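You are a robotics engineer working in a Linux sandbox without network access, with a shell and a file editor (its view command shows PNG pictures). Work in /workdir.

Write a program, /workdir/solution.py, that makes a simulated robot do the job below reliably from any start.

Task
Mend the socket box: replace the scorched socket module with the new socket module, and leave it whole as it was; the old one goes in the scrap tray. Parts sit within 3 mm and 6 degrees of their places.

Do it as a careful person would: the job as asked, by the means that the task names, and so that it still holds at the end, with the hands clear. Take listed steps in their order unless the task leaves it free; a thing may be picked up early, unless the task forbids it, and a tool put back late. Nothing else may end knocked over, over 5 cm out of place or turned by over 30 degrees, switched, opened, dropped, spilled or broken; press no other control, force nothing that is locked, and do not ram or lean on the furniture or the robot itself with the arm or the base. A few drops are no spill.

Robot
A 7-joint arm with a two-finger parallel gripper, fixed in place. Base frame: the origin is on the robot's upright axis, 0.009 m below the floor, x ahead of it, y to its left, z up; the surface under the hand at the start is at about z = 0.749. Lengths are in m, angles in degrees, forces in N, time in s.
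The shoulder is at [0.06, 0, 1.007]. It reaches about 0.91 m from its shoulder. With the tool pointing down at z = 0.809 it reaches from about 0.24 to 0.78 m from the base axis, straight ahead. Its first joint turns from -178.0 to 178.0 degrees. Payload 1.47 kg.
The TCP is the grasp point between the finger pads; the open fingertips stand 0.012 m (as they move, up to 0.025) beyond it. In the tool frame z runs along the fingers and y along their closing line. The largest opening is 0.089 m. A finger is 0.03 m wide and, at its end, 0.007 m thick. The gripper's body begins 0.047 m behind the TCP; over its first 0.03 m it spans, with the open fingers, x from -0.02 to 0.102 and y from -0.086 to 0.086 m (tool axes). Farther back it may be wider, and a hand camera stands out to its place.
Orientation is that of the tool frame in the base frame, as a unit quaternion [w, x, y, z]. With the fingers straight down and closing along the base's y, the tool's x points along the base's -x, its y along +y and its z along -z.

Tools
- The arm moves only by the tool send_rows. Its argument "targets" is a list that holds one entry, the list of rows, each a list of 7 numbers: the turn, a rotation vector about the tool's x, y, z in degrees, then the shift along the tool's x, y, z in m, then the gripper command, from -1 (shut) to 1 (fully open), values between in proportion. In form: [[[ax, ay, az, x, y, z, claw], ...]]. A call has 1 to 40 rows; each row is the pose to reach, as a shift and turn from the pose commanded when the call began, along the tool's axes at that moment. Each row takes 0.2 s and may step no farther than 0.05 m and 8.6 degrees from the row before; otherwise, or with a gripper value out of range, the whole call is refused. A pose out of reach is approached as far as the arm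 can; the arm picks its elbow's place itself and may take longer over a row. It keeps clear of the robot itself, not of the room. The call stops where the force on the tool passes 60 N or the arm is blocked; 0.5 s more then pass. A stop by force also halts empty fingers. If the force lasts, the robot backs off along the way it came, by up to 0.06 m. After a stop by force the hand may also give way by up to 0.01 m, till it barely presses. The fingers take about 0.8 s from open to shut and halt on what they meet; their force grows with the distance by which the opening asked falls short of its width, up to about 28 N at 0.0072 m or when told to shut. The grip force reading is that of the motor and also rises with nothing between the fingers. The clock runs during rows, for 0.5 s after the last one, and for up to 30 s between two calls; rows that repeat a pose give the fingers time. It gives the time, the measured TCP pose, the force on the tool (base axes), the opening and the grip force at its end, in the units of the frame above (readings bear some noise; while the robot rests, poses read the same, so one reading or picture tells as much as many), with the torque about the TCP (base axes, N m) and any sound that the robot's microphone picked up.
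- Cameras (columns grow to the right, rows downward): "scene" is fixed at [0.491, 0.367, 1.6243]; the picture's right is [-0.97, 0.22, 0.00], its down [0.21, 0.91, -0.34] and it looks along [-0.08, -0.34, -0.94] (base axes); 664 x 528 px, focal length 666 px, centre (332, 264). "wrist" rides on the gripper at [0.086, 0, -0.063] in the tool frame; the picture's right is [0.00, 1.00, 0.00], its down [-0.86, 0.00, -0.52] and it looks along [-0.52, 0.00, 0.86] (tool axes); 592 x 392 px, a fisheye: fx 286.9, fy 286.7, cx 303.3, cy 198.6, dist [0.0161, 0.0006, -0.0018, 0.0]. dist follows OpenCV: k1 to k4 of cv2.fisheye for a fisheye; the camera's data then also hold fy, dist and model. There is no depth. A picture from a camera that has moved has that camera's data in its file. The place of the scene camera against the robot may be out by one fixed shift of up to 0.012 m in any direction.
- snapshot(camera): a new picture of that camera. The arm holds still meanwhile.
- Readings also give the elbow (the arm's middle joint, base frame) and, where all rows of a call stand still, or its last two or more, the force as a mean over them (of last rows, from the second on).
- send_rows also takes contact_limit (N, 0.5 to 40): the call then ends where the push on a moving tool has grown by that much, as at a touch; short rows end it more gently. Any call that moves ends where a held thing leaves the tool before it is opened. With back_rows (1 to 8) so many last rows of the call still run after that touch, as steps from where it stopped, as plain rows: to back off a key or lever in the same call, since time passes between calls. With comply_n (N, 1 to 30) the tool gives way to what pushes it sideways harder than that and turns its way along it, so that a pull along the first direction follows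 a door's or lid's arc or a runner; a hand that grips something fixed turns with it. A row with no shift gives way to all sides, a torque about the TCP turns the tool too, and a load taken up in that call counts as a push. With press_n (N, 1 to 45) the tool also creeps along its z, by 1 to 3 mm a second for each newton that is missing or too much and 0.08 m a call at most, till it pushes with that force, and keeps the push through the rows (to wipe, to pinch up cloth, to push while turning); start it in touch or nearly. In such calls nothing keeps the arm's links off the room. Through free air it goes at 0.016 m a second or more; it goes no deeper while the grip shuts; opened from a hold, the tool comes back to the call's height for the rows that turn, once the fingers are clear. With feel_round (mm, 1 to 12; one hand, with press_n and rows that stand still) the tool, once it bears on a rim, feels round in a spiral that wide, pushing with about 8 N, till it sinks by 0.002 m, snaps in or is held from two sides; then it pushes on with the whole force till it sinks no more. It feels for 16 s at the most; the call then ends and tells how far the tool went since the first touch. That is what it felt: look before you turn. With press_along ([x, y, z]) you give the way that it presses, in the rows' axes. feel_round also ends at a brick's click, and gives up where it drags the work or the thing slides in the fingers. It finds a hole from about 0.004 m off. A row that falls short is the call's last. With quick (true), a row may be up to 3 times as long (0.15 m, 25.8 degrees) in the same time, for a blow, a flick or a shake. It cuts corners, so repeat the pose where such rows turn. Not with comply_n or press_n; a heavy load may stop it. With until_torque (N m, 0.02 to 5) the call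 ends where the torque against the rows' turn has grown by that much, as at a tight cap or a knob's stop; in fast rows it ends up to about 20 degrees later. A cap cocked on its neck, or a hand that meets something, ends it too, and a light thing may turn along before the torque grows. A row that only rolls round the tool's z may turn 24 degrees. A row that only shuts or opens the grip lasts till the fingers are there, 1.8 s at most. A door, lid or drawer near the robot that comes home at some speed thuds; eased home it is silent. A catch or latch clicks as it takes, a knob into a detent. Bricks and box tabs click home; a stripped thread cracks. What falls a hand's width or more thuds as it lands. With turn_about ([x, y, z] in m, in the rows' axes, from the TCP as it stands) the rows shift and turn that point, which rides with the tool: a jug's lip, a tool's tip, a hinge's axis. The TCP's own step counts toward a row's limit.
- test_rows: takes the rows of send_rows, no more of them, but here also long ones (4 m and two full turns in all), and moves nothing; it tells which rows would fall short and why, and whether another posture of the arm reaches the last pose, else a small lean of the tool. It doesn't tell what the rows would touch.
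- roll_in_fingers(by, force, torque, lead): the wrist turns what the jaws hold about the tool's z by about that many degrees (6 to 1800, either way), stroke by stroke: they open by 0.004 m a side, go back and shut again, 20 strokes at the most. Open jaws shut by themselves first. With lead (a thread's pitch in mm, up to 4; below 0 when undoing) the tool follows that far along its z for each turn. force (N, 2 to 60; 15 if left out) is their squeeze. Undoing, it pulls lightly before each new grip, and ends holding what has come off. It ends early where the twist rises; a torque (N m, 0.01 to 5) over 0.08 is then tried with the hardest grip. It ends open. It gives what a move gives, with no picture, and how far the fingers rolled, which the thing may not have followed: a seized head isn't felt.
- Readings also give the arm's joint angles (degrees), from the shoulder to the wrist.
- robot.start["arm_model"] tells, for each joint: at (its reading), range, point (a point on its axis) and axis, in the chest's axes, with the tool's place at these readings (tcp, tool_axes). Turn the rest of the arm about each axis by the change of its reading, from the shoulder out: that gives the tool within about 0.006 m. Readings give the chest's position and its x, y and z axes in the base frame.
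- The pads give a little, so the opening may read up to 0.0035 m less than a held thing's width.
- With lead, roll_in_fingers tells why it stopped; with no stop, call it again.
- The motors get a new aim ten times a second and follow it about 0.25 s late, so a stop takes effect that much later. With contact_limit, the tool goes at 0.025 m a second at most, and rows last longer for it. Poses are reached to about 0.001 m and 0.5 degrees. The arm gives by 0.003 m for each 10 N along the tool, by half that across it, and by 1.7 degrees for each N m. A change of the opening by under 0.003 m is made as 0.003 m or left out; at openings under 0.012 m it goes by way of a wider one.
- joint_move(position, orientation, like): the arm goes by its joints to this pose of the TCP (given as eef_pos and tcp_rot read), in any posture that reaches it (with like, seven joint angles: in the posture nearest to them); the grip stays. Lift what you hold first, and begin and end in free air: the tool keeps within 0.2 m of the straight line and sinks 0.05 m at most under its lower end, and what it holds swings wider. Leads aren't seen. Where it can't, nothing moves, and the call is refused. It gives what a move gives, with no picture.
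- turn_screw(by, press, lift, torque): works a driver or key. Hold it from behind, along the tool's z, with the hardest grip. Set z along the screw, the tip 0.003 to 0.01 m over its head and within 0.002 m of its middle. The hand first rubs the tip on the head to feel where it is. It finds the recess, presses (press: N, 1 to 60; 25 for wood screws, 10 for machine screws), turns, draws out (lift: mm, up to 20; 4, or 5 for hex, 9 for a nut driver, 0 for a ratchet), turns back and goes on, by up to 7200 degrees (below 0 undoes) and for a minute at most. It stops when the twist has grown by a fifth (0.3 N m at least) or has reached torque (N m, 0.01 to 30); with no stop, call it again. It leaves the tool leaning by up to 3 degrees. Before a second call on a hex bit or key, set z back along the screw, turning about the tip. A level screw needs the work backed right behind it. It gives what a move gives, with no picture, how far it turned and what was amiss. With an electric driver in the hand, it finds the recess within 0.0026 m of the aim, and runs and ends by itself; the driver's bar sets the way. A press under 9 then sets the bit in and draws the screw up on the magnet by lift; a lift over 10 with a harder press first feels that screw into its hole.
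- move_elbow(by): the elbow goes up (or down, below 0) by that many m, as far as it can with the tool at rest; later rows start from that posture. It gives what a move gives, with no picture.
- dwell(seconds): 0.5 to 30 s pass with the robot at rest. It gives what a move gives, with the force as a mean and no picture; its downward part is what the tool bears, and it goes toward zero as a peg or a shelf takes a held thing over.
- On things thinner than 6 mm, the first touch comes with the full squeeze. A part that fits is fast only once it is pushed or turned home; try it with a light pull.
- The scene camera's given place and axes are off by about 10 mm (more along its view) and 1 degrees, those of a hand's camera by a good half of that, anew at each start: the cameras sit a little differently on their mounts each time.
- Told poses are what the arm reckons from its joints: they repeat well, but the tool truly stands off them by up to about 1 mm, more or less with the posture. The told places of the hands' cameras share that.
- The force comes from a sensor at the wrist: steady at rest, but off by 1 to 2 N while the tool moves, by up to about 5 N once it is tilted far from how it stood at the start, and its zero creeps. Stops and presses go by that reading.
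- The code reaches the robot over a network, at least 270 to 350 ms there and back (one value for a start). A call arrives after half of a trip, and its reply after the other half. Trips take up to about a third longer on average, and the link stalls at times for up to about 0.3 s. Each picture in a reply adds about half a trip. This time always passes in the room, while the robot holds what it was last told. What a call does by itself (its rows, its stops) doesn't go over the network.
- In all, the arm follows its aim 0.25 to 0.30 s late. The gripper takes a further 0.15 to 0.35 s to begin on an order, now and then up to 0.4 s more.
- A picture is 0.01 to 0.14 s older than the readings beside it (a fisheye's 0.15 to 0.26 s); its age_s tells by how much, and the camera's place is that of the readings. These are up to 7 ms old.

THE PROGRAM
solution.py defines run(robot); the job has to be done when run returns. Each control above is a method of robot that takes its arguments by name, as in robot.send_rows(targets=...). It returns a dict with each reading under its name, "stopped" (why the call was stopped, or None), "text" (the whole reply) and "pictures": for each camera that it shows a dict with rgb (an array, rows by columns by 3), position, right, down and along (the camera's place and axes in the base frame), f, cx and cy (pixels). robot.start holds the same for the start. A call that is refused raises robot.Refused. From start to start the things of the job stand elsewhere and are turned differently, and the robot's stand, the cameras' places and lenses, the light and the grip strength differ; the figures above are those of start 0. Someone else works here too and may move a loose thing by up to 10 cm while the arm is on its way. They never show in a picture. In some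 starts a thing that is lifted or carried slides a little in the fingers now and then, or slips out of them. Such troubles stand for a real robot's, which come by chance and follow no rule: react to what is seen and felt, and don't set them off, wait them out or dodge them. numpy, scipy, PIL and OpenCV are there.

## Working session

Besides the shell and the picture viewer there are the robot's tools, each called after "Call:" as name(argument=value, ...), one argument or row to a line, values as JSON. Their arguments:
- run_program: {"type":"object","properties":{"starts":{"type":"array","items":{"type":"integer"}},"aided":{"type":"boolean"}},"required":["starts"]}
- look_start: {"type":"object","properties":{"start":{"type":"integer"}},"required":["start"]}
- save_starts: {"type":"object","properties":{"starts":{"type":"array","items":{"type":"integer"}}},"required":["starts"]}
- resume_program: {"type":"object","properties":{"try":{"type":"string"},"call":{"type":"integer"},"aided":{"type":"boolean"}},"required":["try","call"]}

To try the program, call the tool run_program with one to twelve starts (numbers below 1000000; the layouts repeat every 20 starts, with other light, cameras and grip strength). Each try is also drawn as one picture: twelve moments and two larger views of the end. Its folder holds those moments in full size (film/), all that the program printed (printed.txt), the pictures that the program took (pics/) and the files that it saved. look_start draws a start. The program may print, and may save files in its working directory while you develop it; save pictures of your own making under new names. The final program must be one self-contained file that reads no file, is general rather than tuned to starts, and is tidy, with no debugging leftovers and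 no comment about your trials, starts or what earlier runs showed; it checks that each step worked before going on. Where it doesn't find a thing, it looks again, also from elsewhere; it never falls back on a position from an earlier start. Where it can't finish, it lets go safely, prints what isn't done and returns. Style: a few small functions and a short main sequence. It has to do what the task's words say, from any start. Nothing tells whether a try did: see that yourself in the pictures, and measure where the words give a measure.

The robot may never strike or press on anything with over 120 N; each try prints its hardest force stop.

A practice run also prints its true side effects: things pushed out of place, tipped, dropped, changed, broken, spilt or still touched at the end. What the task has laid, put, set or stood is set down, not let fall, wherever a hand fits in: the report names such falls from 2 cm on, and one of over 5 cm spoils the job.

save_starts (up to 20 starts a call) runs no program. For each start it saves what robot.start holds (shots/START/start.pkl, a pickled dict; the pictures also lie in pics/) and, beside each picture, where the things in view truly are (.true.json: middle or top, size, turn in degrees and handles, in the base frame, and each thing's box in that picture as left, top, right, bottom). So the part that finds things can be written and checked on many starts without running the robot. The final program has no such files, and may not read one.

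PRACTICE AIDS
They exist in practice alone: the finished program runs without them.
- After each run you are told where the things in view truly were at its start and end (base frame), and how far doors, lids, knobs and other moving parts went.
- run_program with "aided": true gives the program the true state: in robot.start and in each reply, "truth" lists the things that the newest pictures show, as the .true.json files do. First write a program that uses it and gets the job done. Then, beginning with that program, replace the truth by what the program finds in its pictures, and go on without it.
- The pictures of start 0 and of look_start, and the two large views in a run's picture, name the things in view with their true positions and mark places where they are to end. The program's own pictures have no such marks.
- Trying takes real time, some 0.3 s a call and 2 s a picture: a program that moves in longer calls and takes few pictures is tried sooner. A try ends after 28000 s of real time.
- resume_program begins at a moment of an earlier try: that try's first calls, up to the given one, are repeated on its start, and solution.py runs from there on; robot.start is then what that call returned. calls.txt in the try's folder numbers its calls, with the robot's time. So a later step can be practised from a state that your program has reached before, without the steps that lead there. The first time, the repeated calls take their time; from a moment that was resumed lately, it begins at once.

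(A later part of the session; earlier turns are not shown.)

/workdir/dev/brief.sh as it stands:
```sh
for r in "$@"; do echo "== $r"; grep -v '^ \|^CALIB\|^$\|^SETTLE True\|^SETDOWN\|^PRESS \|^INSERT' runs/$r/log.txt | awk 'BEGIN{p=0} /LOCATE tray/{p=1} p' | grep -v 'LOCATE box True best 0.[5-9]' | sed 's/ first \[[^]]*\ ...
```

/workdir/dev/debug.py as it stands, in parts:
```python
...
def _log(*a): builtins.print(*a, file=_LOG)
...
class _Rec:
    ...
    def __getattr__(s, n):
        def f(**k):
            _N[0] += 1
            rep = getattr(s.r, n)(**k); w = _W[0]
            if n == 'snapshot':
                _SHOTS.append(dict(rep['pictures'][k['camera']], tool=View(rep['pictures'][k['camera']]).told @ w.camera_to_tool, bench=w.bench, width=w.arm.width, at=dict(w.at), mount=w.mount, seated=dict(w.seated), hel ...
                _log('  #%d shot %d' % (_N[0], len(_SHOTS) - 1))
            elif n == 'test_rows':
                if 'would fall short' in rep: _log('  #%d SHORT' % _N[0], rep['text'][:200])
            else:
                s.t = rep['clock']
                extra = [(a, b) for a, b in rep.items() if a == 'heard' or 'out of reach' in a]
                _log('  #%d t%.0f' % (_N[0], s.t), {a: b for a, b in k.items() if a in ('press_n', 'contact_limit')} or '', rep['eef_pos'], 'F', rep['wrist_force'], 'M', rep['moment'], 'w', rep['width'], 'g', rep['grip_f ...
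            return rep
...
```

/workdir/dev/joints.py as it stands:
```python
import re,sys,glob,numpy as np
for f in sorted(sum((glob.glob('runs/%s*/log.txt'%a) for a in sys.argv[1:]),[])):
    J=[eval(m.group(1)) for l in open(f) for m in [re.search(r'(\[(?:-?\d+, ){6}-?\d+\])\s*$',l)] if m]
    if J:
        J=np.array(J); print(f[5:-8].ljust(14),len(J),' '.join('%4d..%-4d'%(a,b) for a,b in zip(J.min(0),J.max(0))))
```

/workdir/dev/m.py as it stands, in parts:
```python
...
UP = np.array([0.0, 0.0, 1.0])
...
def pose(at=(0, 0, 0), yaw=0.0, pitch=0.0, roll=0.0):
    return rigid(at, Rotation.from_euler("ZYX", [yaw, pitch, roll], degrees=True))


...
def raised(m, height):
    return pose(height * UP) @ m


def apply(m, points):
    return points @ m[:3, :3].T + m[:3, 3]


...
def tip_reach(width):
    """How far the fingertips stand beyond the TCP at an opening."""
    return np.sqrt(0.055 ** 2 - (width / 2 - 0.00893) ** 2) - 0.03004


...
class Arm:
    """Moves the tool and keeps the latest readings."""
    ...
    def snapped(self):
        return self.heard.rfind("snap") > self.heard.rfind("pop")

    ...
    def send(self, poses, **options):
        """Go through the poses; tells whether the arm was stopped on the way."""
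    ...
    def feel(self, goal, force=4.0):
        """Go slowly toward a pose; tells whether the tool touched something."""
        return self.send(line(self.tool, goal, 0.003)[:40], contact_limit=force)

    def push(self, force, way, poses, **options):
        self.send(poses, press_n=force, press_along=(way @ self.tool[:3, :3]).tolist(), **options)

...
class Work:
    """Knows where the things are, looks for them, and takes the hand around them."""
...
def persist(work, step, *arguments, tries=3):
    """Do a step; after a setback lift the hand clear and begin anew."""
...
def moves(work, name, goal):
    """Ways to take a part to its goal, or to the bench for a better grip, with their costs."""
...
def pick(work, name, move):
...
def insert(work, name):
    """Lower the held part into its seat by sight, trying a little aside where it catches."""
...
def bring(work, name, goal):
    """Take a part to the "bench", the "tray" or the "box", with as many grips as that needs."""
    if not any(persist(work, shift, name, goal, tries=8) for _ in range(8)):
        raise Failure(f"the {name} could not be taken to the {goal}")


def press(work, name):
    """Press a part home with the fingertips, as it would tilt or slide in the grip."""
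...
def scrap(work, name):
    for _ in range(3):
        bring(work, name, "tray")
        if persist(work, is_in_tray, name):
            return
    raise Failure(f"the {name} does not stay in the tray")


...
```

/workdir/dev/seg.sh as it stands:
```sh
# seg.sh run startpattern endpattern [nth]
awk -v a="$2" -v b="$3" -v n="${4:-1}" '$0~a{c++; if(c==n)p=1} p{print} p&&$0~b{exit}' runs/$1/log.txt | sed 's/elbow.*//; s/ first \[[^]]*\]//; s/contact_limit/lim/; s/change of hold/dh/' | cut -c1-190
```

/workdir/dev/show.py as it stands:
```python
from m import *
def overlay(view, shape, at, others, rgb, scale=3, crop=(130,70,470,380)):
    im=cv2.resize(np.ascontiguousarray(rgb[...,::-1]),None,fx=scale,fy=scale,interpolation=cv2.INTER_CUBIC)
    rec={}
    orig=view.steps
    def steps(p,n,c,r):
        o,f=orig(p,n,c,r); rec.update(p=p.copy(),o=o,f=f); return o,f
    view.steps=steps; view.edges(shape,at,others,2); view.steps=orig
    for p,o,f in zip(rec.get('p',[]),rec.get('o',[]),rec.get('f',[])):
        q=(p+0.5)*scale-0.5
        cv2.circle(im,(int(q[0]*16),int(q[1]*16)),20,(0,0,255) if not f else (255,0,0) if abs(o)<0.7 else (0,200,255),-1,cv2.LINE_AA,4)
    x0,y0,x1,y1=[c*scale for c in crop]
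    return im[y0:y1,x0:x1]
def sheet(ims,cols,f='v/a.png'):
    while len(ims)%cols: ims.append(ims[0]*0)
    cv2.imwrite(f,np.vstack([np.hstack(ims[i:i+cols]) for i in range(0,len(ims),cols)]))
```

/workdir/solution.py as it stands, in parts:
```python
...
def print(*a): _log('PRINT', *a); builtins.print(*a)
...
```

```bash
cd /workdir && for r in 023_start1 023_start10; do sh dev/seg.sh $r "^PRESS new" "^PRESSED" 1;  sh dev/seg.sh $r "^PRESS frame" "^PRESSED" 1; done; sh dev/brief.sh 023_start10; grep CALIB runs/023*/log.txt; python3 dev/joints.py 023
```

```text
PRESS new module
  #154 t235  [0.486, 0.4924, 0.9189] F [0.3, 0.0, 0.0] M [0.0, 0.06, -0.03] w 0.0 g 21.0   
  #156 t238  [0.4214, 0.4277, 0.919] F [0.4, -0.1, 0.5] M [0.02, 0.07, 0.0] w 0.0 g 20.7   
  #158 t241  [0.4231, 0.4255, 0.9182] F [-0.1, -0.2, -0.2] M [0.03, -0.01, 0.01] w 0.0 g 21.2   
  #160 t244  [0.4887, 0.4903, 0.9178] F [0.3, -0.3, 0.5] M [0.05, 0.04, 0.0] w 0.0 g 21.5   
  #162 t245  [0.4888, 0.4904, 0.8988] F [0.2, -0.5, -0.2] M [0.08, 0.02, 0.0] w 0.0 g 21.0   
  #163 shot 15
LOCATE box True best 0.52 of 4 [489.0, 490.2, 817.5] y-46.4 tilt0.1
  #164 t248 {'lim': 4.0} [0.4887, 0.4903, 0.8863] F [0.1, 0.0, -0.1] M [0.0, 0.02, -0.01] w 0.0 g 21.7   
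    feel False [-0.18, 0.04, -0.47]
  #165 t251 {'lim': 4.0} [0.4889, 0.491, 0.8697] F [0.5, -0.8, 1.4] M [0.12, 0.07, 0.0] w 0.0 g 21.6 stopped in row 9: touch  
    feel True [0.02, 0.74, 13.93]
  #166 t253 {'press_n': 10} [0.4887, 0.491, 0.8682] F [-1.5, -2.3, 9.6] M [-0.03, 0.13, 0.0] w 0.0 g 22.0   
  #167 t255 {'press_n': 16} [0.4889, 0.491, 0.8638] F [-2.4, -2.8, 15.4] M [-0.05, 0.11, 0.01] w 0.0 g 21.6   
  #168 t257 {'press_n': 24} [0.4888, 0.4914, 0.8634] F [-1.4, -2.0, 23.7] M [-0.01, 0.06, 0.02] w 0.0 g 21.8   
  #169 t259 {'press_n': 32} [0.4889, 0.4913, 0.8622] F [-0.4, -0.5, 30.2] M [0.03, 0.03, -0.01] w 0.0 g 22.1   
  #170 t260 {'press_n': 40} [0.4888, 0.4908, 0.8586] F [0.0, -0.9, 1.3] M [0.07, 0.06, 0.0] w 0.0 g 21.3 stopped in row 3: the force on the tool passed its limit at  [('heard', 'snap')] 
  #171 t263 {'press_n': 1} [0.4891, 0.4911, 0.8586] F [0.0, -0.6, 0.2] M [0.09, 0.0, 0.0] w 0.0 g 21.3   
  #173 t264  [0.4891, 0.4903, 0.8993] F [0.2, -0.6, 0.2] M [0.08, 0.05, -0.01] w 0.0 g 20.9   
PRESSED new module None -0.2
PRESS frame
  #208 t314  [0.4877, 0.4892, 0.9044] F [0.3, -0.3, 0.1] M [0.04, 0.05, 0.0] w 0.0888 g 0.1   
  #210 t316  [0.4242, 0.4249, 0.9048] F [0.0, -0.2, 0.0] M [0.03, 0.01, 0.01] w 0.0888 g 0.1   
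  #212 t320  [0.4237, 0.4251, 0.9047] F [0.1, -0.3, -0.6] M [0.05, 0.01, 0.01] w 0.0888 g 0.1   
  #214 t322  [0.4888, 0.4903, 0.9032] F [0.0, -0.6, -0.5] M [0.09, 0.0, 0.01] w 0.0888 g 0.1   
  #216 t323  [0.489, 0.4897, 0.8855] F [0.1, -0.6, -0.1] M [0.1, 0.02, 0.0] w 0.0888 g 0.6   
  #217 shot 21
LOCATE box True best 0.64 of 1 [488.5, 490.3, 816.9] y-46.4 tilt0.0
  #218 t326 {'lim': 4.0} [0.4881, 0.4907, 0.8715] F [0.2, -0.6, -0.3] M [0.1, 0.04, 0.01] w 0.0888 g 0.1   
    feel False [-0.46, 0.51, -0.38]
  #219 t329 {'lim': 4.0} [0.4891, 0.4907, 0.8456] F [0.0, -0.8, 0.5] M [0.07, 0.02, 0.0] w 0.0888 g 0.0 stopped in row 11: touch  
    feel True [0.64, 0.5, 4.72]
  #220 t331 {'press_n': 10} [0.4891, 0.4909, 0.8453] F [0.0, -1.7, 9.5] M [-0.02, 0.06, 0.0] w 0.0892 g 0.9   
  #221 t333 {'press_n': 16} [0.4889, 0.4911, 0.8451] F [0.1, -0.9, 15.1] M [0.03, 0.14, 0.01] w 0.0892 g 0.1   
  #222 t336 {'press_n': 24} [0.4888, 0.4912, 0.845] F [-0.8, -2.0, 23.3] M [0.07, 0.19, 0.0] w 0.0892 g 0.9   
  #223 t338 {'press_n': 32} [0.4888, 0.4911, 0.8448] F [0.4, -0.8, 30.1] M [-0.03, 0.1, 0.0] w 0.0892 g 1.1   
  #224 t340 {'press_n': 40} [0.4884, 0.4908, 0.8436] F [0.4, -0.3, 39.0] M [-0.04, 0.15, 0.03] w 0.0892 g 0.5  [('heard', 'snap')] 
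  #225 t342 {'press_n': 1} [0.4856, 0.4875, 0.8445] F [0.6, 0.6, 3.7] M [0.17, 0.0, -0.02] w 0.0892 g 0.7   
  #227 t343  [0.4872, 0.4887, 0.8803] F [0.1, -0.8, -0.4] M [0.12, 0.01, 0.0] w 0.0888 g 0.0   
PRESSED frame None 0.6
PRESS new module
  #170 t244  [0.5921, 0.0188, 0.913] F [-0.4, 0.3, -0.3] M [-0.09, -0.05, 0.02] w 0.0 g 22.8   
  #172 t246  [0.5931, 0.0192, 0.912] F [0.3, 0.3, -0.2] M [-0.04, 0.03, 0.0] w 0.0 g 22.9   
  #174 t250  [0.5923, 0.0154, 0.9124] F [0.1, 0.1, -0.4] M [-0.01, 0.02, 0.02] w 0.0 g 23.2   
  #176 t251  [0.5925, 0.0158, 0.892] F [0.3, 0.2, 0.2] M [-0.04, 0.05, 0.01] w 0.0 g 23.1   
  #177 shot 16
LOCATE box True best 0.52 of 5 [592.2, 15.6, 809.9] y-80.9 tilt0.1
  #178 t254 {'lim': 4.0} [0.5923, 0.0153, 0.8792] F [0.2, 0.6, -0.2] M [-0.08, 0.02, 0.0] w 0.0 g 22.7   
    feel False [-0.1, -0.38, 0.05]
  #179 t257 {'lim': 4.0} [0.5925, 0.0154, 0.8577] F [0.3, 0.4, -0.1] M [-0.06, 0.03, 0.0] w 0.0 g 22.7 stopped in row 10: touch  
    feel True [0.1, -0.28, 9.55]
  #180 t259 {'press_n': 10} [0.5935, 0.0153, 0.8528] F [0.2, 0.4, 5.3] M [-0.02, 0.05, 0.0] w 0.0 g 22.1  [('heard', 'snap')] 
  #181 t261 {'press_n': 1} [0.5917, 0.0156, 0.853] F [0.2, 0.0, 1.3] M [-0.08, -0.01, 0.01] w 0.0 g 21.7   
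  #183 t263  [0.5922, 0.0155, 0.8905] F [-0.1, 0.2, -0.7] M [-0.04, 0.01, 0.01] w 0.0 g 23.2   
PRESSED new module None 1.9
PRESS frame
  #223 t312  [0.5913, 0.0169, 0.897] F [0.0, 0.1, 0.2] M [-0.01, 0.0, 0.0] w 0.0888 g 0.0   
  #225 t316  [0.5922, 0.016, 0.8972] F [-0.1, 0.7, -0.2] M [-0.1, -0.02, 0.02] w 0.0888 g 0.0   
  #227 t318  [0.5931, 0.016, 0.8775] F [0.1, 0.3, -0.1] M [-0.04, 0.02, 0.02] w 0.0888 g 0.0   
  #228 shot 22
LOCATE box True best 0.59 of 4 [592.3, 16.3, 810.0] y-80.8 tilt0.1
  #229 t321 {'lim': 4.0} [0.5922, 0.0163, 0.8649] F [0.3, 0.8, 0.4] M [-0.12, 0.04, 0.01] w 0.0888 g 0.1   
    feel False [0.03, -0.03, -0.11]
  #230 t324 {'lim': 4.0} [0.5924, 0.0157, 0.8392] F [-0.4, -0.1, 0.9] M [0.02, 0.03, 0.01] w 0.0888 g 0.0 stopped in row 11: touch  
    feel True [0.19, -0.63, 5.19]
  #231 t326 {'press_n': 10} [0.5928, 0.0157, 0.8388] F [-1.3, -0.7, 8.9] M [0.06, 0.01, 0.01] w 0.0891 g 0.1   
  #232 t328 {'press_n': 16} [0.5929, 0.0157, 0.839] F [-2.0, -0.5, 14.7] M [0.06, 0.08, 0.01] w 0.0891 g 0.4   
  #233 t330 {'press_n': 24} [0.5925, 0.0156, 0.8376] F [-2.1, -0.3, 22.9] M [-0.09, 0.17, 0.02] w 0.0891 g 0.5  [('heard', 'snap')] 
  #234 t332 {'press_n': 1} [0.5884, 0.0154, 0.8383] F [2.3, 0.6, 2.6] M [-0.08, -0.05, 0.11] w 0.0888 g 0.2   
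  #236 t334  [0.592, 0.0166, 0.8755] F [0.1, 0.1, -0.3] M [0.01, 0.03, 0.01] w 0.0888 g 0.1   
PRESSED frame None 1.3
== 023_start10
LOCATE tray 0.71 of 2 [558.9, 226.6, 735.2] y-80.5 tilt0.2
LOCATE new 0.64 of 6 [481.5, -70.0, 749.4] y-19.7 tilt90.1
PICK frame cost 2.4 lean -0 turn 97 w 0.060 -> bench [-180.0, -165.0, -74.2] y0.0 tilt0.1
PICK old cost 0.3 lean 35 turn 97 w 0.048 -> tray [-212.5, -0.7, -58.5] y0.0 tilt0.1
LOCATE tray 0.65 of 1 [560.5, 227.2, 736.7] y-81.0 tilt0.2
LOCATE old 0.55 of 60 [561.9, 227.3, 754.1] y-82.0 tilt0.2
PICK new cost 44.3 lean 15 turn 170 w 0.048 -> bench [18.3, -165.0, -61.4] y-0.0 tilt90.0
LOCATE new 0.81 of 2 [481.2, -69.3, 748.2] y-18.7 tilt90.2
PICK new cost 26.4 lean 55 turn 287 w 0.048 -> bench [20.0, -165.0, -60.7] y-0.0 tilt0.1
LOCATE new 0.78 of 2 [432.8, -28.4, 748.5] y-80.9 tilt90.0
PICK new cost 0.1 lean 35 turn 284 w 0.048 -> box [-0.0, 0.0, 0.0] y0.0 tilt0.0
LOCATE new 0.85 of 2 [432.8, -28.6, 749.9] y-79.7 tilt0.2
PRINT Setback: the new is not where it was.
PICK new cost 1.3 lean 35 turn 285 w 0.048 -> box [-0.0, 0.0, 0.0] y0.0 tilt0.0
LOCATE new 0.85 of 4 [433.1, -29.5, 750.0] y99.8 tilt3.1
SIGHT new in box [0.56, 0.29, 38.58] [0.25, -4.74, 0.42] | dh [0.8, -0.35, -1.49] [-0.07, -4.59, 0.17]
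SIGHT new in box [-0.44, -0.31, 22.74] [0.06, 0.27, -0.11] | dh [0.72, -0.32, -1.54] [-0.03, -4.42, 0.28]
SEAT new 5.9 
PRESSED new None 1.9
PICK frame cost 0.5 lean 0 turn 253 w 0.060 -> box [-0.0, 0.0, 0.0] y0.0 tilt0.0
LOCATE frame 0.71 of 10 [348.9, 223.9, 735.4] y-79.3 tilt0.1
PRINT Setback: the frame is not where it was.
PICK frame cost 0.5 lean 0 turn 243 w 0.060 -> box [-0.0, 0.0, 0.0] y0.0 tilt0.0
LOCATE frame 0.66 of 6 [340.4, 233.6, 736.1] y-79.1 tilt0.2
PRINT Setback: the frame is not where it was.
PICK frame cost 0.6 lean 0 turn 241 w 0.060 -> box [-0.0, 0.0, 0.0] y0.0 tilt0.0
LOCATE frame 0.67 of 2 [340.4, 233.8, 736.1] y-79.1 tilt0.1
SIGHT frame in box [1.33, -0.38, 40.6] [-0.25, -0.07, -0.14] | dh [0.68, -0.44, 0.38] [0.11, 0.03, 0.01]
SIGHT frame in box [-1.18, -0.08, 10.74] [-0.24, 0.04, -0.2] | dh [0.39, -0.37, 0.76] [0.13, 0.12, -0.06]
SEAT frame 1.9 
PRESSED frame None 1.3
PRINT The socket box is mended.
CPU 37
0
runs/023_start1/log.txt:CALIB [484.8, 490.4, 821.9] y-46.9 tilt0.0 mount [-0.12, -0.11, -0.07] [-0.29, 0.31, 0.03]
runs/023_start1/log.txt:CALIB [489.2, 490.9, 820.0] y-46.8 tilt0.0 mount [2.67, -2.03, -0.28] [0.04, 0.36, 0.01]
runs/023_start1/log.txt:CALIB [489.2, 490.7, 817.6] y-46.6 tilt0.0 mount [2.47, -1.72, 2.14] [0.13, 0.42, -0.21]
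runs/023_start1/log.txt:CALIB [489.2, 490.3, 817.5] y-46.7 tilt0.0 mount [2.88, -2.49, 2.19] [-0.05, 0.39, -0.15]
runs/023_start1/log.txt:CALIB [489.2, 490.3, 817.5] y-46.6 tilt0.0 mount [2.69, -2.41, 2.14] [-0.01, 0.43, -0.25]
runs/023_start1/log.txt:CALIB [489.2, 490.3, 817.5] y-46.6 tilt0.0 mount [2.69, -2.41, 2.13] [-0.01, 0.43, -0.25]
runs/023_start10/log.txt:CALIB [599.9, 9.9, 810.4] y-81.6 tilt0.0 mount [0.04, -0.13, 0.0] [-0.3, -0.12, -0.01]
runs/023_start10/log.txt:CALIB [593.7, 16.2, 808.7] y-81.9 tilt0.0 mount [-4.37, 5.04, 0.55] [-0.46, -0.61, 0.17]
runs/023_start10/log.txt:CALIB [593.1, 17.1, 809.8] y-80.8 tilt0.0 mount [-4.85, 6.39, -0.58] [-0.37, -0.55, -0.9]
runs/023_start10/log.txt:CALIB [593.2, 16.4, 809.4] y-80.9 tilt0.1 mount [-5.33, 5.01, -0.51] [-0.6, -0.36, -0.76]
runs/023_start10/log.txt:CALIB [593.1, 16.5, 809.7] y-81.0 tilt0.1 mount [-4.77, 5.2, -0.89] [-0.56, -0.5, -0.67]
runs/023_start10/log.txt:CALIB [593.1, 16.7, 810.9] y-80.9 tilt0.1 mount [-4.81, 6.0, -1.84] [-0.44, -0.5, -0.79]
023_start1     138    5..101    -2..56    -36..56     54..128   -45..51     33..88   -103..134 
023_start10    132  -17..48    -24..41    -43..31     88..151   -57..47      4..85   -161..137 
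```

```bash
cd /workdir && grep -H "passed its limit" runs/*/log.txt | cut -c1-200; echo; for f in runs/01[7-9]*/log.txt runs/02*/log.txt; do awk -v f=$f '/^PRESS new/{p=1} /^PRESSED/{p=0} p&&/snap/{print f; print prev; print $0} {prev=$0}' $f | sed 's/elbow.*//; s/M \[[^]]*\]//' | cut -c1-170; done; sed -n 165,175p runs/023_start1/calls.txt | cut -c1-400
```

```text
runs/023_start1/log.txt:  #170 t260 {'press_n': 40} [0.4888, 0.4908, 0.8586] F [0.0, -0.9, 1.3] M [0.07, 0.06, 0.0] w 0.0 g 21.3 stopped in row 3: the force on the tool passed its limit at  [('heard',

runs/017_start0/log.txt
  #153 t237 {'press_n': 32} [0.5715, 0.0885, 0.8681] F [-1.4, -1.2, 31.4]  w 0.0   
  #154 t240 {'press_n': 40} [0.5709, 0.0881, 0.8642] F [-1.1, -1.1, 38.7]  w 0.0  [('heard', 'snap')] 
runs/018_start11/log.txt
  #233 t328 {'press_n': 32} [0.5569, 0.4015, 0.8645] F [-1.8, -2.4, 31.4]  w 0.0   
  #234 t330 {'press_n': 40} [0.5574, 0.4015, 0.8609] F [-0.6, -1.1, 38.6]  w 0.0  [('heard', 'snap')] 
runs/018_start2/log.txt
  #180 t268 {'press_n': 32} [0.5198, -0.098, 0.8561] F [-0.5, 0.3, 30.2]  w 0.0   
  #181 t270 {'press_n': 40} [0.5202, -0.0975, 0.852] F [-1.5, -0.2, 41.4]  w 0.0  [('heard', 'snap')] 
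runs/018_start9/log.txt
  #210 t301 {'press_n': 32} [0.5845, -0.1216, 0.8611] F [-1.4, 0.2, 30.7]  w 0.0   
  #211 t303 {'press_n': 40} [0.5848, -0.1209, 0.8569] F [-1.5, 2.0, 40.7]  w 0.0  [('heard', 'snap')] 
runs/020_start1/log.txt
  #191 t274 {'press_n': 32} [0.4897, 0.4913, 0.8622] F [0.1, -0.5, 29.8]  w 0.0   
  #192 t276 {'press_n': 40} [0.4898, 0.4918, 0.8583] F [-1.7, -1.5, 39.4]  w 0.0  [('heard', 'snap')] 
runs/020_start3/log.txt
  #232 t321 {'press_n': 22} [0.5297, -0.0177, 0.859] F [-2.0, -0.2, 19.5]  w 0.0   
  #233 t323 {'press_n': 32} [0.5297, -0.0177, 0.8542] F [-4.0, -1.0, 32.8]  w 0.0  [('heard', 'snap')] 
runs/020_start5/log.txt
    feel True [0.31, -0.26, 7.61]
  #197 t286 {'press_n': 12} [0.5325, 0.3107, 0.847] F [-2.4, -2.5, 11.5]  w 0.0  [('heard', 'snap')] 
runs/020_start6/log.txt
  #211 t288 {'press_n': 12} [0.6597, 0.2627, 0.8631] F [-2.9, -1.5, 11.8]  w 0.0   
  #212 t290 {'press_n': 22} [0.6597, 0.2629, 0.8589] F [-1.8, -0.6, 20.5]  w 0.0  [('heard', 'snap')] 
runs/020_start7/log.txt
  #161 t232 {'press_n': 12} [0.5629, -0.1118, 0.8627] F [-1.9, 0.4, 11.0]  w 0.0   
  #162 t234 {'press_n': 22} [0.5636, -0.1121, 0.8579] F [-3.4, 0.8, 21.5]  w 0.0  [('heard', 'snap')] 
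runs/020_start8/log.txt
  #193 t279 {'press_n': 12} [0.3805, 0.4951, 0.868] F [-1.6, -2.8, 12.6]  w 0.0   
  #194 t281 {'press_n': 22} [0.3809, 0.4958, 0.8642] F [-1.3, -2.4, 21.2]  w 0.0  [('heard', 'snap')] 
runs/022_start1/log.txt
  #169 t261 {'press_n': 24} [0.4901, 0.4902, 0.8632] F [-1.1, -2.0, 23.6]  w 0.0 g 21.7   
  #170 t263 {'press_n': 32} [0.4905, 0.4905, 0.8584] F [-0.4, -2.0, 30.7]  w 0.0 g 22.3  [('heard', 'snap')] 
runs/022_start12/log.txt
  #190 t265 {'press_n': 24} [0.4779, 0.4023, 0.8548] F [-1.1, -1.2, 22.0]  w 0.0 g 22.3   
  #191 t267 {'press_n': 32} [0.4782, 0.4024, 0.8499] F [-1.1, -2.1, 32.1]  w 0.0 g 22.0  [('heard', 'snap')] 
runs/022_start8/log.txt
  #371 t586 {'press_n': 10} [0.3816, 0.4946, 0.8689] F [-1.2, -1.3, 9.8]  w 0.0 g 21.9   
  #372 t588 {'press_n': 16} [0.3818, 0.4948, 0.8643] F [-1.2, -1.9, 15.6]  w 0.0 g 21.8  [('heard', 'snap')] 
runs/023_start1/log.txt
  #169 t259 {'press_n': 32} [0.4889, 0.4913, 0.8622] F [-0.4, -0.5, 30.2]  w 0.0 g 22.1   
  #170 t260 {'press_n': 40} [0.4888, 0.4908, 0.8586] F [0.0, -0.9, 1.3]  w 0.0 g 21.3 stopped in row 3: the force on the tool passed its limit at  [('heard', 'snap')] 
runs/023_start10/log.txt
    feel True [0.1, -0.28, 9.55]
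  #180 t259 {'press_n': 10} [0.5935, 0.0153, 0.8528] F [0.2, 0.4, 5.3]  w 0.0 g 22.1  [('heard', 'snap')] 
165 250.7 s send_rows
166 252.8 s send_rows
167 254.9 s send_rows
168 257.0 s send_rows
169 259.1 s send_rows
170 260.5 s send_rows
171 262.6 s send_rows
172 262.9 s test_rows
173 264.1 s send_rows
174 265.6 s test_rows
175 268.9 s send_rows
```

```bash
cd /workdir && cat > dev/x_head.py <<'E'


def show(tag, rep):
    print(tag, 't%.1f' % rep['clock'], rep['eef_pos'], 'F', rep['wrist_force'], 'w', rep['width'], rep['stopped'] or '', rep.get('heard', ''))
E
cat dev/m.py dev/x_head.py > solution.py; cat >> solution.py <<'E'
def run(robot):
    show('start', robot.start)
    for i in range(12):
        rep = robot.send_rows(targets=[[[0,0,0,0,0,0.001*k,-1] for k in (1,2,3,3)]], comply_n=2)
        show('down', rep)
        if i == 0: print(rep['text'])
        if 'snap' in str(rep.get('heard')) or rep['wrist_force'][2] > 45: break
    print(rep['text'])
    for i in range(3):
        rep = robot.send_rows(targets=[[[0,0,0,0,0,-0.001*k,-1] for k in (1,2,3,4,4)]], comply_n=2)
        show('up', rep)
E
```

```text
(no output)
```

Call:
resume_program(
  try="023_start1",
  call=165,
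  aided=true,
)

```text
start 1: the program ran to its end; ended at 277 s after 15 calls; force stops 0; side effects: none; picture: runs/024_start1/film.png
truly, at the start (base frame, m): switch module middle [0.47, 0.509, 0.819], turned -47.0 degrees; new socket module middle [0.443, 0.276, 0.755], turned 12.0 degrees; lamp module middle [0.507, 0.471, 0.819], turned -47.0 degrees; cover frame middle [0.489, 0.49, 0.824], turned -47.0 degrees; scorched socket module middle [0.489, 0.49, 0.819], turned -47.0 degrees; mod scrap top [0.343, 0.645, 0.747], turned -47.0 degrees; socket block middle [0.489, 0.49, 0.78], turned -47.0 degrees; scrap tray middle [0.343, 0.645, 0.755], turned -47.0 degrees; rubber damper middle [0.625, 0.279, 0.748], turned 133.0 degrees
truly, at the end (base frame, m): switch module middle [0.47, 0.509, 0.819], turned -47.0 degrees; new socket module middle [0.49, 0.492, 0.83], turned -47.0 degrees; lamp module middle [0.506, 0.471, 0.819], turned -47.0 degrees; cover frame middle [0.245, 0.507, 0.75], turned -47.0 degrees; scorched socket module middle [0.343, 0.646, 0.762], turned -47.0 degrees; mod scrap top [0.343, 0.646, 0.747], turned -47.0 degrees; socket block middle [0.488, 0.49, 0.78], turned -47.0 degrees; scrap tray middle [0.343, 0.646, 0.755], turned -47.0 degrees; rubber damper middle [0.669, 0.32, 0.748], turned 133.0 degrees; rubber damper middle [0.625, 0.279, 0.748], turned 133.0 degrees; rubber damper middle [0.703, 0.284, 0.748], turned 133.0 degrees; rubber damper middle [0.659, 0.243, 0.748], turned 133.0 degrees; square fan middle [0.763, 0.199, 0.755], turned -44.0 degrees
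start t250.7 [0.4887, 0.4911, 0.8695] F [0.5, -0.8, 1.4] w 0.0 stopped in row 9: the force on the tool changed by as much as was asked; the commanded pose now lies on the row's line, as far along as the tool got 
down t252.4 [0.4884, 0.4907, 0.8691] F [-0.4, -1.2, 4.3] w 0.0  
clock: 252.4
eef_pos: [0.4884, 0.4907, 0.8691]
tcp_rot: [0.002, 0.929, 0.37, 0.001]
wrist_force: [-0.4, -1.2, 4.3]
moment: [0.04, 0.07, 0.0]
width: 0.0
grip_force: 22.3
joint angles: [44.3, 41.5, 6.9, 74.0, -5.2, 64.8, 8.3]
elbow: [0.2228, 0.1669, 1.1921]
joints allow a turn about the tool's z of: [180.0, -200.0]
chest position: [0.0, -0.0, 1.007]
chest axes: [[1.0, 0.0, 0.0001], [0.0, 1.0, 0.0001], [-0.0001, -0.0001, 1.0]]
down t254.1 [0.4886, 0.4905, 0.8686] F [0.3, -0.2, 4.1] w 0.0  
down t255.8 [0.4886, 0.4905, 0.8683] F [0.0, -0.6, 5.3] w 0.0  
down t257.5 [0.4883, 0.4901, 0.8683] F [0.9, 0.5, 5.0] w 0.0  
down t259.2 [0.4883, 0.49, 0.8681] F [1.1, 1.1, 5.0] w 0.0  
down t260.9 [0.4877, 0.4898, 0.8681] F [1.6, 0.7, 4.5] w 0.0  
down t262.5 [0.4878, 0.4897, 0.8681] F [0.8, 0.8, 5.6] w 0.0  
down t264.2 [0.4877, 0.4896, 0.8681] F [1.0, 1.1, 5.3] w 0.0  
down t266.0 [0.4876, 0.4896, 0.868] F [1.4, 0.9, 5.3] w 0.0  
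down t267.7 [0.4877, 0.4896, 0.868] F [1.1, 0.9, 5.6] w 0.0  
down t269.5 [0.4877, 0.4895, 0.8679] F [1.0, 0.8, 5.1] w 0.0  
down t271.2 [0.4876, 0.4897, 0.8679] F [1.6, 0.3, 5.4] w 0.0  
clock: 271.2
eef_pos: [0.4876, 0.4897, 0.8679]
tcp_rot: [0.0, 0.929, 0.37, 0.005]
wrist_force: [1.6, 0.3, 5.4]
moment: [0.15, -0.03, 0.01]
width: 0.0
grip_force: 21.6
joint angles: [44.1, 40.8, 7.0, 75.5, -5.4, 63.6, 8.4]
elbow: [0.221, 0.1647, 1.195]
joints allow a turn about the tool's z of: [180.0, -200.0]
chest position: [0.0, -0.0, 1.007]
chest axes: [[1.0, 0.0, 0.0001], [0.0, 1.0, 0.0001], [-0.0001, -0.0001, 1.0]]
up t273.1 [0.4867, 0.4887, 0.8689] F [0.7, 0.5, 2.5] w 0.0  
up t275.1 [0.4867, 0.4885, 0.8712] F [0.0, -0.5, 0.2] w 0.0  
up t277.0 [0.4866, 0.4882, 0.8751] F [0.0, -0.3, -0.2] w 0.0
```

```bash
cd /workdir && cat dev/m.py dev/x_head.py > solution.py; cat >> solution.py <<'E'
def run(robot):
    show('start', robot.start)
    for lim in (15, 25, 40, 40):
        try:
            rep = robot.send_rows(targets=[[[0,0,0,0,0,0.001*k,-1] for k in range(1,41)]], comply_n=2, contact_limit=lim)
        except robot.Refused as e:
            print(e); return
        show('down %d' % lim, rep)
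        if 'snap' in str(rep.get('heard')): break
        show('dwell', robot.dwell(seconds=0.5))
    print(rep['text'])
    for i in range(2):
        rep = robot.send_rows(targets=[[[0,0,0,0,0,-0.001*k,-1] for k in (1,2,3,4,4)]], comply_n=2)
        show('up', rep)
E
```

```text
(no output)
```

Call:
resume_program(
  try="023_start1",
  call=165,
  aided=true,
)

```text
start 1: the program ran to its end; ended at 276 s after 7 calls; force stops 0; side effects: mod new is still touched; picture: runs/025_start1/film.png
truly, at the start (base frame, m): switch module middle [0.47, 0.509, 0.819], turned -47.0 degrees; new socket module middle [0.443, 0.276, 0.755], turned 12.0 degrees; lamp module middle [0.507, 0.471, 0.819], turned -47.0 degrees; cover frame middle [0.489, 0.49, 0.824], turned -47.0 degrees; scorched socket module middle [0.489, 0.49, 0.819], turned -47.0 degrees; mod scrap top [0.343, 0.645, 0.747], turned -47.0 degrees; socket block middle [0.489, 0.49, 0.78], turned -47.0 degrees; scrap tray middle [0.343, 0.645, 0.755], turned -47.0 degrees; rubber damper middle [0.625, 0.279, 0.748], turned 133.0 degrees
truly, at the end (base frame, m): switch module middle [0.47, 0.509, 0.819], turned -47.0 degrees; new socket module middle [0.488, 0.49, 0.818], turned -47.0 degrees; lamp module middle [0.506, 0.471, 0.819], turned -47.0 degrees; cover frame middle [0.245, 0.507, 0.75], turned -47.0 degrees; scorched socket module middle [0.343, 0.646, 0.762], turned -47.0 degrees; mod scrap top [0.343, 0.646, 0.747], turned -47.0 degrees; socket block middle [0.488, 0.49, 0.78], turned -47.0 degrees; scrap tray middle [0.343, 0.646, 0.755], turned -47.0 degrees; rubber damper middle [0.669, 0.32, 0.748], turned 133.0 degrees; rubber damper middle [0.625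, 0.279, 0.748], turned 133.0 degrees; rubber damper middle [0.703, 0.284, 0.748], turned 133.0 degrees; rubber damper middle [0.659, 0.243, 0.748], turned 133.0 degrees; square fan middle [0.763, 0.199, 0.755], turned -44.0 degrees
start t250.7 [0.4887, 0.4911, 0.8695] F [0.5, -0.8, 1.4] w 0.0 stopped in row 9: the force on the tool changed by as much as was asked; the commanded pose now lies on the row's line, as far along as the tool got 
down 15 t254.8 [0.4892, 0.4914, 0.8638] F [-0.4, -0.8, 1.3] w 0.0 stopped in row 17: the force on the tool changed by as much as was asked; the commanded pose now lies on the row's line, as far along as the tool got 
dwell t256.1 [0.4893, 0.4916, 0.8638] F [-0.4, -0.9, 1.1] w 0.0  
down 25 t261.9 [0.4903, 0.4929, 0.8632] F [-0.5, -1.2, 2.0] w 0.0 stopped in row 25: the force on the tool changed by as much as was asked; the commanded pose now lies on the row's line, as far along as the tool got 
dwell t263.3 [0.4908, 0.4937, 0.8632] F [-0.2, -1.3, 2.8] w 0.0  
down 40 t272.2 [0.4907, 0.4933, 0.8593] F [-1.0, -1.9, 41.7] w 0.0  snap
clock: 272.2
eef_pos: [0.4907, 0.4933, 0.8593]
tcp_rot: [0.021, 0.929, 0.369, -0.023]
wrist_force: [-1.0, -1.9, 41.7]
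moment: [0.43, -0.31, -0.03]
width: 0.0
grip_force: 22.0
joint angles: [45.2, 46.8, 6.5, 66.1, -6.0, 71.0, 8.6]
elbow: [0.2308, 0.1811, 1.17]
joints allow a turn about the tool's z of: [180.0, -200.0]
chest position: [-0.0007, -0.0007, 1.007]
chest axes: [[1.0, 0.0, 0.0007], [0.0, 1.0, 0.0008], [-0.0007, -0.0008, 1.0]]
heard: snap
up t274.0 [0.4882, 0.4901, 0.8583] F [4.8, 4.5, 19.2] w 0.0  
up t275.9 [0.4879, 0.4896, 0.8587] F [2.3, 1.8, 10.7] w 0.0
```

```bash
cd /workdir && cat dev/st.py | head -40; cat > dev/x_cycle.py <<'E'
import os
def cycle(work):
    arm = work.arm
    name = "new module"
    move = min((m for m in moves(work, name, "box") if m.place == "box"), key=lambda m: m.cost)
    pick(work, name, move)
    insert(work, name)

def strat_old(self, depth):
    for force in (10, 16, 24, 32, 40, 45, 45):
        self.push(force, -UP, [self.aim] * 6, comply_n=2)
        if self.snapped(): break
    self.push(1, -UP, [self.aim] * 6, comply_n=2)

def strat_45(self, depth):
    for force in (10, 24, 45, 45):
        self.push(force, -UP, [self.aim] * 6, comply_n=2)
        if self.snapped(): break
    self.push(1, -UP, [self.aim] * 6, comply_n=2)

def strat_rows(self, depth):
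    for force in (10, 20):
        self.push(force, -UP, [self.aim] * 6, comply_n=2)
    for k in range(8):
        if self.snapped(): break
        self.send([raised(self.aim, -0.001 * k) for k in (1, 2, 3, 3)])
    self.push(1, -UP, [self.aim] * 6, comply_n=2)

def _run(robot):
    work = Work(robot)
    persist(work, spot_box); persist(work, measure_box); persist(work, survey)
    bring(work, "frame", "bench"); scrap(work, "old module"); bring(work, "new module", "box")
    for strat in STRATS:
        _log("STRAT", strat.__name__)
        Arm.push_home = strat
        work.arm.heard = ""
        press(work, "new module")
        try:
            cycle(work)
        except Trouble as e:
            _log("TROUBLE", e); bring(work, "new module", "box")
    press(work, "new module")
STRATS = [strat_45, strat_rows] * 5
E
sed -i "s/\.replace('the force on the tool changed by as much as was asked', 'touch')\[:60\]/.replace('the force on the tool changed by as much as was asked', 'touch').replace('the force on the tool passed its limit', 'LIMIT')[:70]/" dev/debug.py
cat dev/m.py dev/debug.py dev/x_cycle.py > solution.py
```

```text
import sys,pickle; sys.path.insert(0,'dev')
from show import *
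import m
class R: start=pickle.load(open('shots/0/start.pkl','rb'))
def load(r): return pickle.load(open(f'runs/{r}/shots.pkl','rb'))
def state(s):
    w=Work(R); w.arm.tool=s['tool']; w.arm.width=s['width']; w.at=dict(s['at']); w.mount=s['mount']
    w.seated=type(w.seated)(s['seated'] if isinstance(s['seated'],type(w.seated)) else {k:0.0 for k in s['seated']}); w.held=s['held']; w.hold=s['hold']; w.clutter=s['clutter']; w.bench=s.get('bench') or w.foot('box')[2,3]
    w.flat=FIXTURES
    return w, View(s,w.mount)
def P(m): return '%s y%.1f tilt%.1f' % (np.round(m[:3, 3] * 1000, 1).tolist(), yaw_of(m), np.degrees(np.arccos(np.clip(m[2, 2], -1, 1))))
```

Call:
run_program(
  starts=[1],
  aided=true,
)

```text
start 1: the program ran to its end; ended at 1057 s after 728 calls; force stops 2, the hardest at 93 N; side effects: none; picture: runs/026_start1/film.png
truly, at the start (base frame, m): switch module middle [0.47, 0.509, 0.819], turned -47.0 degrees; new socket module middle [0.443, 0.276, 0.755], turned 12.0 degrees; lamp module middle [0.507, 0.471, 0.819], turned -47.0 degrees; cover frame middle [0.489, 0.49, 0.824], turned -47.0 degrees; scorched socket module middle [0.489, 0.49, 0.819], turned -47.0 degrees; mod scrap top [0.343, 0.645, 0.747], turned -47.0 degrees; socket block middle [0.489, 0.49, 0.78], turned -47.0 degrees; scrap tray middle [0.343, 0.645, 0.755], turned -47.0 degrees; rubber damper middle [0.625, 0.279, 0.748], turned 133.0 degrees
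truly, at the end (base frame, m): switch module middle [0.47, 0.512, 0.818], turned -47.0 degrees; new socket module middle [0.488, 0.492, 0.818], turned -47.0 degrees; lamp module middle [0.506, 0.473, 0.818], turned -47.0 degrees; cover frame middle [0.245, 0.508, 0.75], turned -47.0 degrees; scorched socket module middle [0.343, 0.645, 0.762], turned -48.0 degrees; mod scrap top [0.343, 0.646, 0.747], turned -47.0 degrees; socket block middle [0.488, 0.492, 0.78], turned -47.0 degrees; scrap tray middle [0.343, 0.646, 0.755], turned -47.0 degrees; rubber damper middle [0.669, 0.32, 0.748], turned 133.0 degrees; rubber damper middle [0.625, 0.279, 0.748], turned 133.0 degrees; rubber damper middle [0.703, 0.284, 0.748], turned 133.0 degrees; rubber damper middle [0.659, 0.243, 0.748], turned 133.0 degrees; square fan middle [0.763, 0.199, 0.755], turned -44.0 degrees
```

```bash
cd /workdir && cat > dev/strat.sh <<'E'
awk '/^STRAT/{print} /^TROUBLE/{print} /^PRESS new/{p=1} /^PRESSED/{p=0; print} p&&/snap|LIMIT/{print prev; print $0} {prev=$0}' runs/$1/log.txt | sed 's/elbow.*//; s/M \[[^]]*\]//' | cut -c1-190
E
sh dev/strat.sh 026_start1
```

```text
STRAT strat_45
  #168 t254 {'press_n': 24} [0.4906, 0.491, 0.863] F [-2.1, -3.2, 23.4]  w 0.0 g 21.9   
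  #169 t256 {'press_n': 45} [0.4914, 0.4921, 0.8584] F [-3.1, -4.2, 44.8]  w 0.0 g 22.1  [('heard', 'snap')] 
PRESSED new module None 1.0
STRAT strat_rows
  #229 t342  [0.4905, 0.4925, 0.8625] F [-8.4, -9.5, 34.3]  w 0.0 g 21.6   
  #230 t344  [0.4923, 0.4939, 0.8583] F [-2.2, -3.3, 30.5]  w 0.0 g 22.1  [('heard', 'snap')] 
PRESSED new module None 1.1
STRAT strat_45
  #281 t415 {'press_n': 24} [0.49, 0.4929, 0.8632] F [-1.9, -3.0, 22.3]  w 0.0 g 21.7   
  #282 t417 {'press_n': 45} [0.4908, 0.4935, 0.8581] F [-2.6, -4.2, 44.4]  w 0.0 g 22.6  [('heard', 'snap')] 
PRESSED new module None 0.1
STRAT strat_rows
  #339 t497  [0.4904, 0.4937, 0.8627] F [-5.5, -7.4, 30.9]  w 0.0 g 22.3   
  #340 t499  [0.491, 0.4949, 0.8585] F [-2.2, -3.6, 28.6]  w 0.0 g 21.9  [('heard', 'snap')] 
PRESSED new module None 0.7
STRAT strat_45
  #391 t572 {'press_n': 24} [0.4892, 0.4912, 0.8632] F [-2.0, -2.5, 23.2]  w 0.0 g 22.3   
  #392 t574 {'press_n': 45} [0.4898, 0.492, 0.8582] F [-3.3, -4.4, 44.3]  w 0.0 g 21.8  [('heard', 'snap')] 
PRESSED new module None 1.2
STRAT strat_rows
  #447 t652  [0.4886, 0.4916, 0.8622] F [-7.3, -7.7, 34.4]  w 0.0 g 21.9   
  #448 t654  [0.4891, 0.4925, 0.8584] F [-5.8, -7.8, 33.1]  w 0.0 g 21.3  [('heard', 'snap')] 
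PRESSED new module None 0.5
STRAT strat_45
  #502 t729 {'press_n': 24} [0.4894, 0.492, 0.8632] F [-2.7, -3.2, 22.9]  w 0.0 g 21.6   
  #503 t731 {'press_n': 45} [0.4901, 0.4934, 0.8585] F [-4.2, -4.3, 44.7]  w 0.0 g 22.3  [('heard', 'snap')] 
PRESSED new module None 0.7
STRAT strat_rows
  #559 t812  [0.4885, 0.4927, 0.8622] F [-7.3, -7.9, 34.1]  w 0.0 g 22.3   
  #560 t813  [0.4896, 0.4937, 0.8586] F [-1.1, -0.9, 2.5]  w 0.0 g 21.7 stopped in row 4: LIMIT at 60 N (the readings are from after the stop) [('heard', 'snap')] 
PRESSED new module None 1.0
STRAT strat_45
  #611 t884 {'press_n': 24} [0.4886, 0.4922, 0.8631] F [-1.5, -1.7, 22.4]  w 0.0 g 21.9   
  #612 t886 {'press_n': 45} [0.4887, 0.4927, 0.8587] F [0.3, -1.0, 1.5]  w 0.0 g 22.7 stopped in row 4: LIMIT at 93 N (the readings are from after the stop) [('heard', 'snap')] 
PRESSED new module None 0.3
STRAT strat_rows
  #668 t967  [0.4891, 0.4926, 0.8622] F [-5.9, -8.3, 34.3]  w 0.0 g 22.0   
  #669 t969  [0.4899, 0.4944, 0.8582] F [-3.0, -3.6, 31.6]  w 0.0 g 22.9  [('heard', 'snap')] 
PRESSED new module None 0.6
  #724 t1051  [0.4891, 0.4943, 0.8623] F [-7.7, -8.0, 35.4]  w 0.0 g 22.4   
  #725 t1053  [0.49, 0.4954, 0.8584] F [-3.9, -3.1, 31.8]  w 0.0 g 21.9  [('heard', 'snap')] 
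PRESSED new module None 0.5
```

```bash
cd /workdir && cat dev/m.py dev/x_head.py > solution.py; cat >> solution.py <<'E'
def run(robot):
    arm = Arm(robot); arm.opening = 0.0
    box = pose((0.4888, 0.4902, 0.8168), -46.6)
    arm.move(raised(arm.tool, 0.03))
    for heading, lean, roll, width in [(-90,0,0,0),(-90,10,0,0),(-90,30,0,0),(-90,0,8,0),(-90,10,8,0),(-90,0,25,0),(-90,0,0,0.006),(0,0,0,0.02),(0,0,8,0.02),(0,0,20,0.02)]:
        # lowest corner over the middle of the module
        cx, cy = 0.015 * np.sign(lean), (0.007 + width / 2) * np.sign(roll)
        T = box @ pose((0, 0, 0.017), heading, 180 + lean, roll)
        c = min(([sx * abs(cx), sy * abs(cy), tip_reach(width)] for sx in (-1, 1) for sy in (-1, 1)), key=lambda c: T[2, :3] @ c)
        T = T @ pose(-np.array(c))
        arm.opening = width
        arm.move(raised(T, 0.02))
        arm.feel(raised(T, -0.004))
        out = []
        for f in (3, 20, 40, 20, 3):
            arm.push(f, -UP, [arm.aim] * 6, comply_n=2)
            out.append('%.0fN %.2f w%.1f' % (arm.force[2], 1000 * (apply(arm.tool, np.array(c)) - apply(T, np.array(c)))[2], arm.width * 1000))
        print(heading, lean, roll, width, ' | '.join(out))
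        arm.move(raised(T, 0.02))
E
```

```text
(no output)
```

Call:
resume_program(
  try="023_start1",
  call=171,
  aided=true,
)

```text
start 1: the program crashed; ended at 426 s after 101 calls; force stops 1, the hardest at 94 N; side effects: none; picture: runs/027_start1/film.png
truly, at the start (base frame, m): switch module middle [0.47, 0.509, 0.819], turned -47.0 degrees; new socket module middle [0.443, 0.276, 0.755], turned 12.0 degrees; lamp module middle [0.507, 0.471, 0.819], turned -47.0 degrees; cover frame middle [0.489, 0.49, 0.824], turned -47.0 degrees; scorched socket module middle [0.489, 0.49, 0.819], turned -47.0 degrees; mod scrap top [0.343, 0.645, 0.747], turned -47.0 degrees; socket block middle [0.489, 0.49, 0.78], turned -47.0 degrees; scrap tray middle [0.343, 0.645, 0.755], turned -47.0 degrees; rubber damper middle [0.625, 0.279, 0.748], turned 133.0 degrees
truly, at the end (base frame, m): switch module middle [0.47, 0.509, 0.818], turned -46.0 degrees; new socket module middle [0.488, 0.49, 0.818], turned -47.0 degrees; lamp module middle [0.506, 0.471, 0.818], turned -47.0 degrees; cover frame middle [0.245, 0.507, 0.75], turned -47.0 degrees; scorched socket module middle [0.343, 0.646, 0.762], turned -47.0 degrees; mod scrap top [0.343, 0.646, 0.747], turned -47.0 degrees; socket block middle [0.488, 0.49, 0.78], turned -47.0 degrees; scrap tray middle [0.343, 0.646, 0.755], turned -47.0 degrees; rubber damper middle [0.669, 0.32, 0.748], turned 133.0 degrees; rubber damper middle [0.625, 0.279, 0.748], turned 133.0 degrees; rubber damper middle [0.703, 0.284, 0.748], turned 133.0 degrees; rubber damper middle [0.659, 0.243, 0.748], turned 133.0 degrees; square fan middle [0.763, 0.199, 0.755], turned -44.0 degrees
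-90 0 0 0 3N 0.37 w0.0 | 19N 0.47 w0.0 | 39N 0.37 w0.0 | 22N 0.47 w0.0 | 4N 0.67 w0.0
-90 10 0 0 2N 0.43 w0.0 | 19N 0.31 w0.0 | 37N 0.21 w0.0 | 21N 0.43 w0.0 | 4N 0.34 w0.0
-90 30 0 0 3N 0.61 w0.0 | 19N 0.20 w0.0 | 37N 0.10 w0.0 | 20N 0.20 w0.0 | 4N 0.51 w0.0
-90 0 8 0 3N 0.06 w0.0 | 19N -0.06 w0.0 | 37N -0.16 w0.0 | 22N -0.05 w0.0 | 5N -0.13 w0.0
-90 10 8 0 3N -0.08 w0.0 | 19N -0.05 w0.0 | 37N -0.36 w0.0 | 21N -0.09 w0.0 | 4N 0.09 w0.0
-90 0 25 0 3N -0.81 w0.0 | 20N -0.91 w0.0 | 39N -1.03 w0.0 | 21N -0.90 w0.0 | 3N -0.48 w0.0
-90 0 0 0.006 2N 0.76 w5.6 | 19N 0.66 w5.6 | 39N 0.56 w5.6 | 22N 0.66 w5.6 | 4N 0.76 w5.6
0 0 0 0.02 4N 0.75 w20.4 | 18N -0.05 w20.4 | 37N 0.45 w17.6 | -0N 0.75 w20.0 | 3N 0.65 w20.0
0 0 8 0.02 3N 0.42 w19.6 | 20N -3.08 w19.6 | 43N -6.37 w26.0 | 1N -4.05 w20.0 | 3N -4.09 w20.4
Traceback (most recent call last):
  File "solution.py", line 1003, in run
    arm.move(raised(T, 0.02))
    ~~~~~~~~^^^^^^^^^^^^^^^^^
  File "solution.py", line 454, in move
    raise Trouble("a pose is out of reach")
<run_path>.Trouble: a pose is out of reach
```

```bash
cd /workdir && cat dev/m.py dev/debug.py dev/x_cycle.py > solution.py; cat >> solution.py <<'E'
def mk(total):
    def strat(self, depth):
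        for force in (10, 24):
            self.push(force, -UP, [self.aim] * 6, comply_n=2)
        for k in range(8):
            if self.snapped(): break
            self.send([raised(self.aim, -0.001 * k) for k in (1, 2, 3, 4, 5, 6, 7, 8, 9)], contact_limit=total - self.force[2])
        self.push(1, -UP, [self.aim] * 6, comply_n=2)
    strat.__name__ = 'lim%d' % total
    return strat
STRATS = [mk(46), mk(53)] * 6
E
```

```text
(no output)
```

Call:
run_program(
  starts=[1],
  aided=true,
)

```text
start 1: the program ran to its end; ended at 1189 s after 813 calls; force stops 3, the hardest at 104 N; side effects: none; picture: runs/028_start1/film.png
truly, at the start (base frame, m): switch module middle [0.47, 0.509, 0.819], turned -47.0 degrees; new socket module middle [0.443, 0.276, 0.755], turned 12.0 degrees; lamp module middle [0.507, 0.471, 0.819], turned -47.0 degrees; cover frame middle [0.489, 0.49, 0.824], turned -47.0 degrees; scorched socket module middle [0.489, 0.49, 0.819], turned -47.0 degrees; mod scrap top [0.343, 0.645, 0.747], turned -47.0 degrees; socket block middle [0.489, 0.49, 0.78], turned -47.0 degrees; scrap tray middle [0.343, 0.645, 0.755], turned -47.0 degrees; rubber damper middle [0.625, 0.279, 0.748], turned 133.0 degrees
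truly, at the end (base frame, m): switch module middle [0.47, 0.512, 0.818], turned -48.0 degrees; new socket module middle [0.488, 0.492, 0.818], turned -48.0 degrees; lamp module middle [0.505, 0.473, 0.818], turned -48.0 degrees; cover frame middle [0.245, 0.507, 0.75], turned -47.0 degrees; scorched socket module middle [0.343, 0.645, 0.762], turned -47.0 degrees; mod scrap top [0.343, 0.646, 0.747], turned -47.0 degrees; socket block middle [0.487, 0.492, 0.78], turned -48.0 degrees; scrap tray middle [0.343, 0.646, 0.755], turned -47.0 degrees; rubber damper middle [0.669, 0.32, 0.748], turned 133.0 degrees; rubber damper middle [0.625, 0.279, 0.748], turned 133.0 degrees; rubber damper middle [0.703, 0.284, 0.748], turned 133.0 degrees; rubber damper middle [0.659, 0.243, 0.748], turned 133.0 degrees; square fan middle [0.763, 0.199, 0.755], turned -44.0 degrees
```

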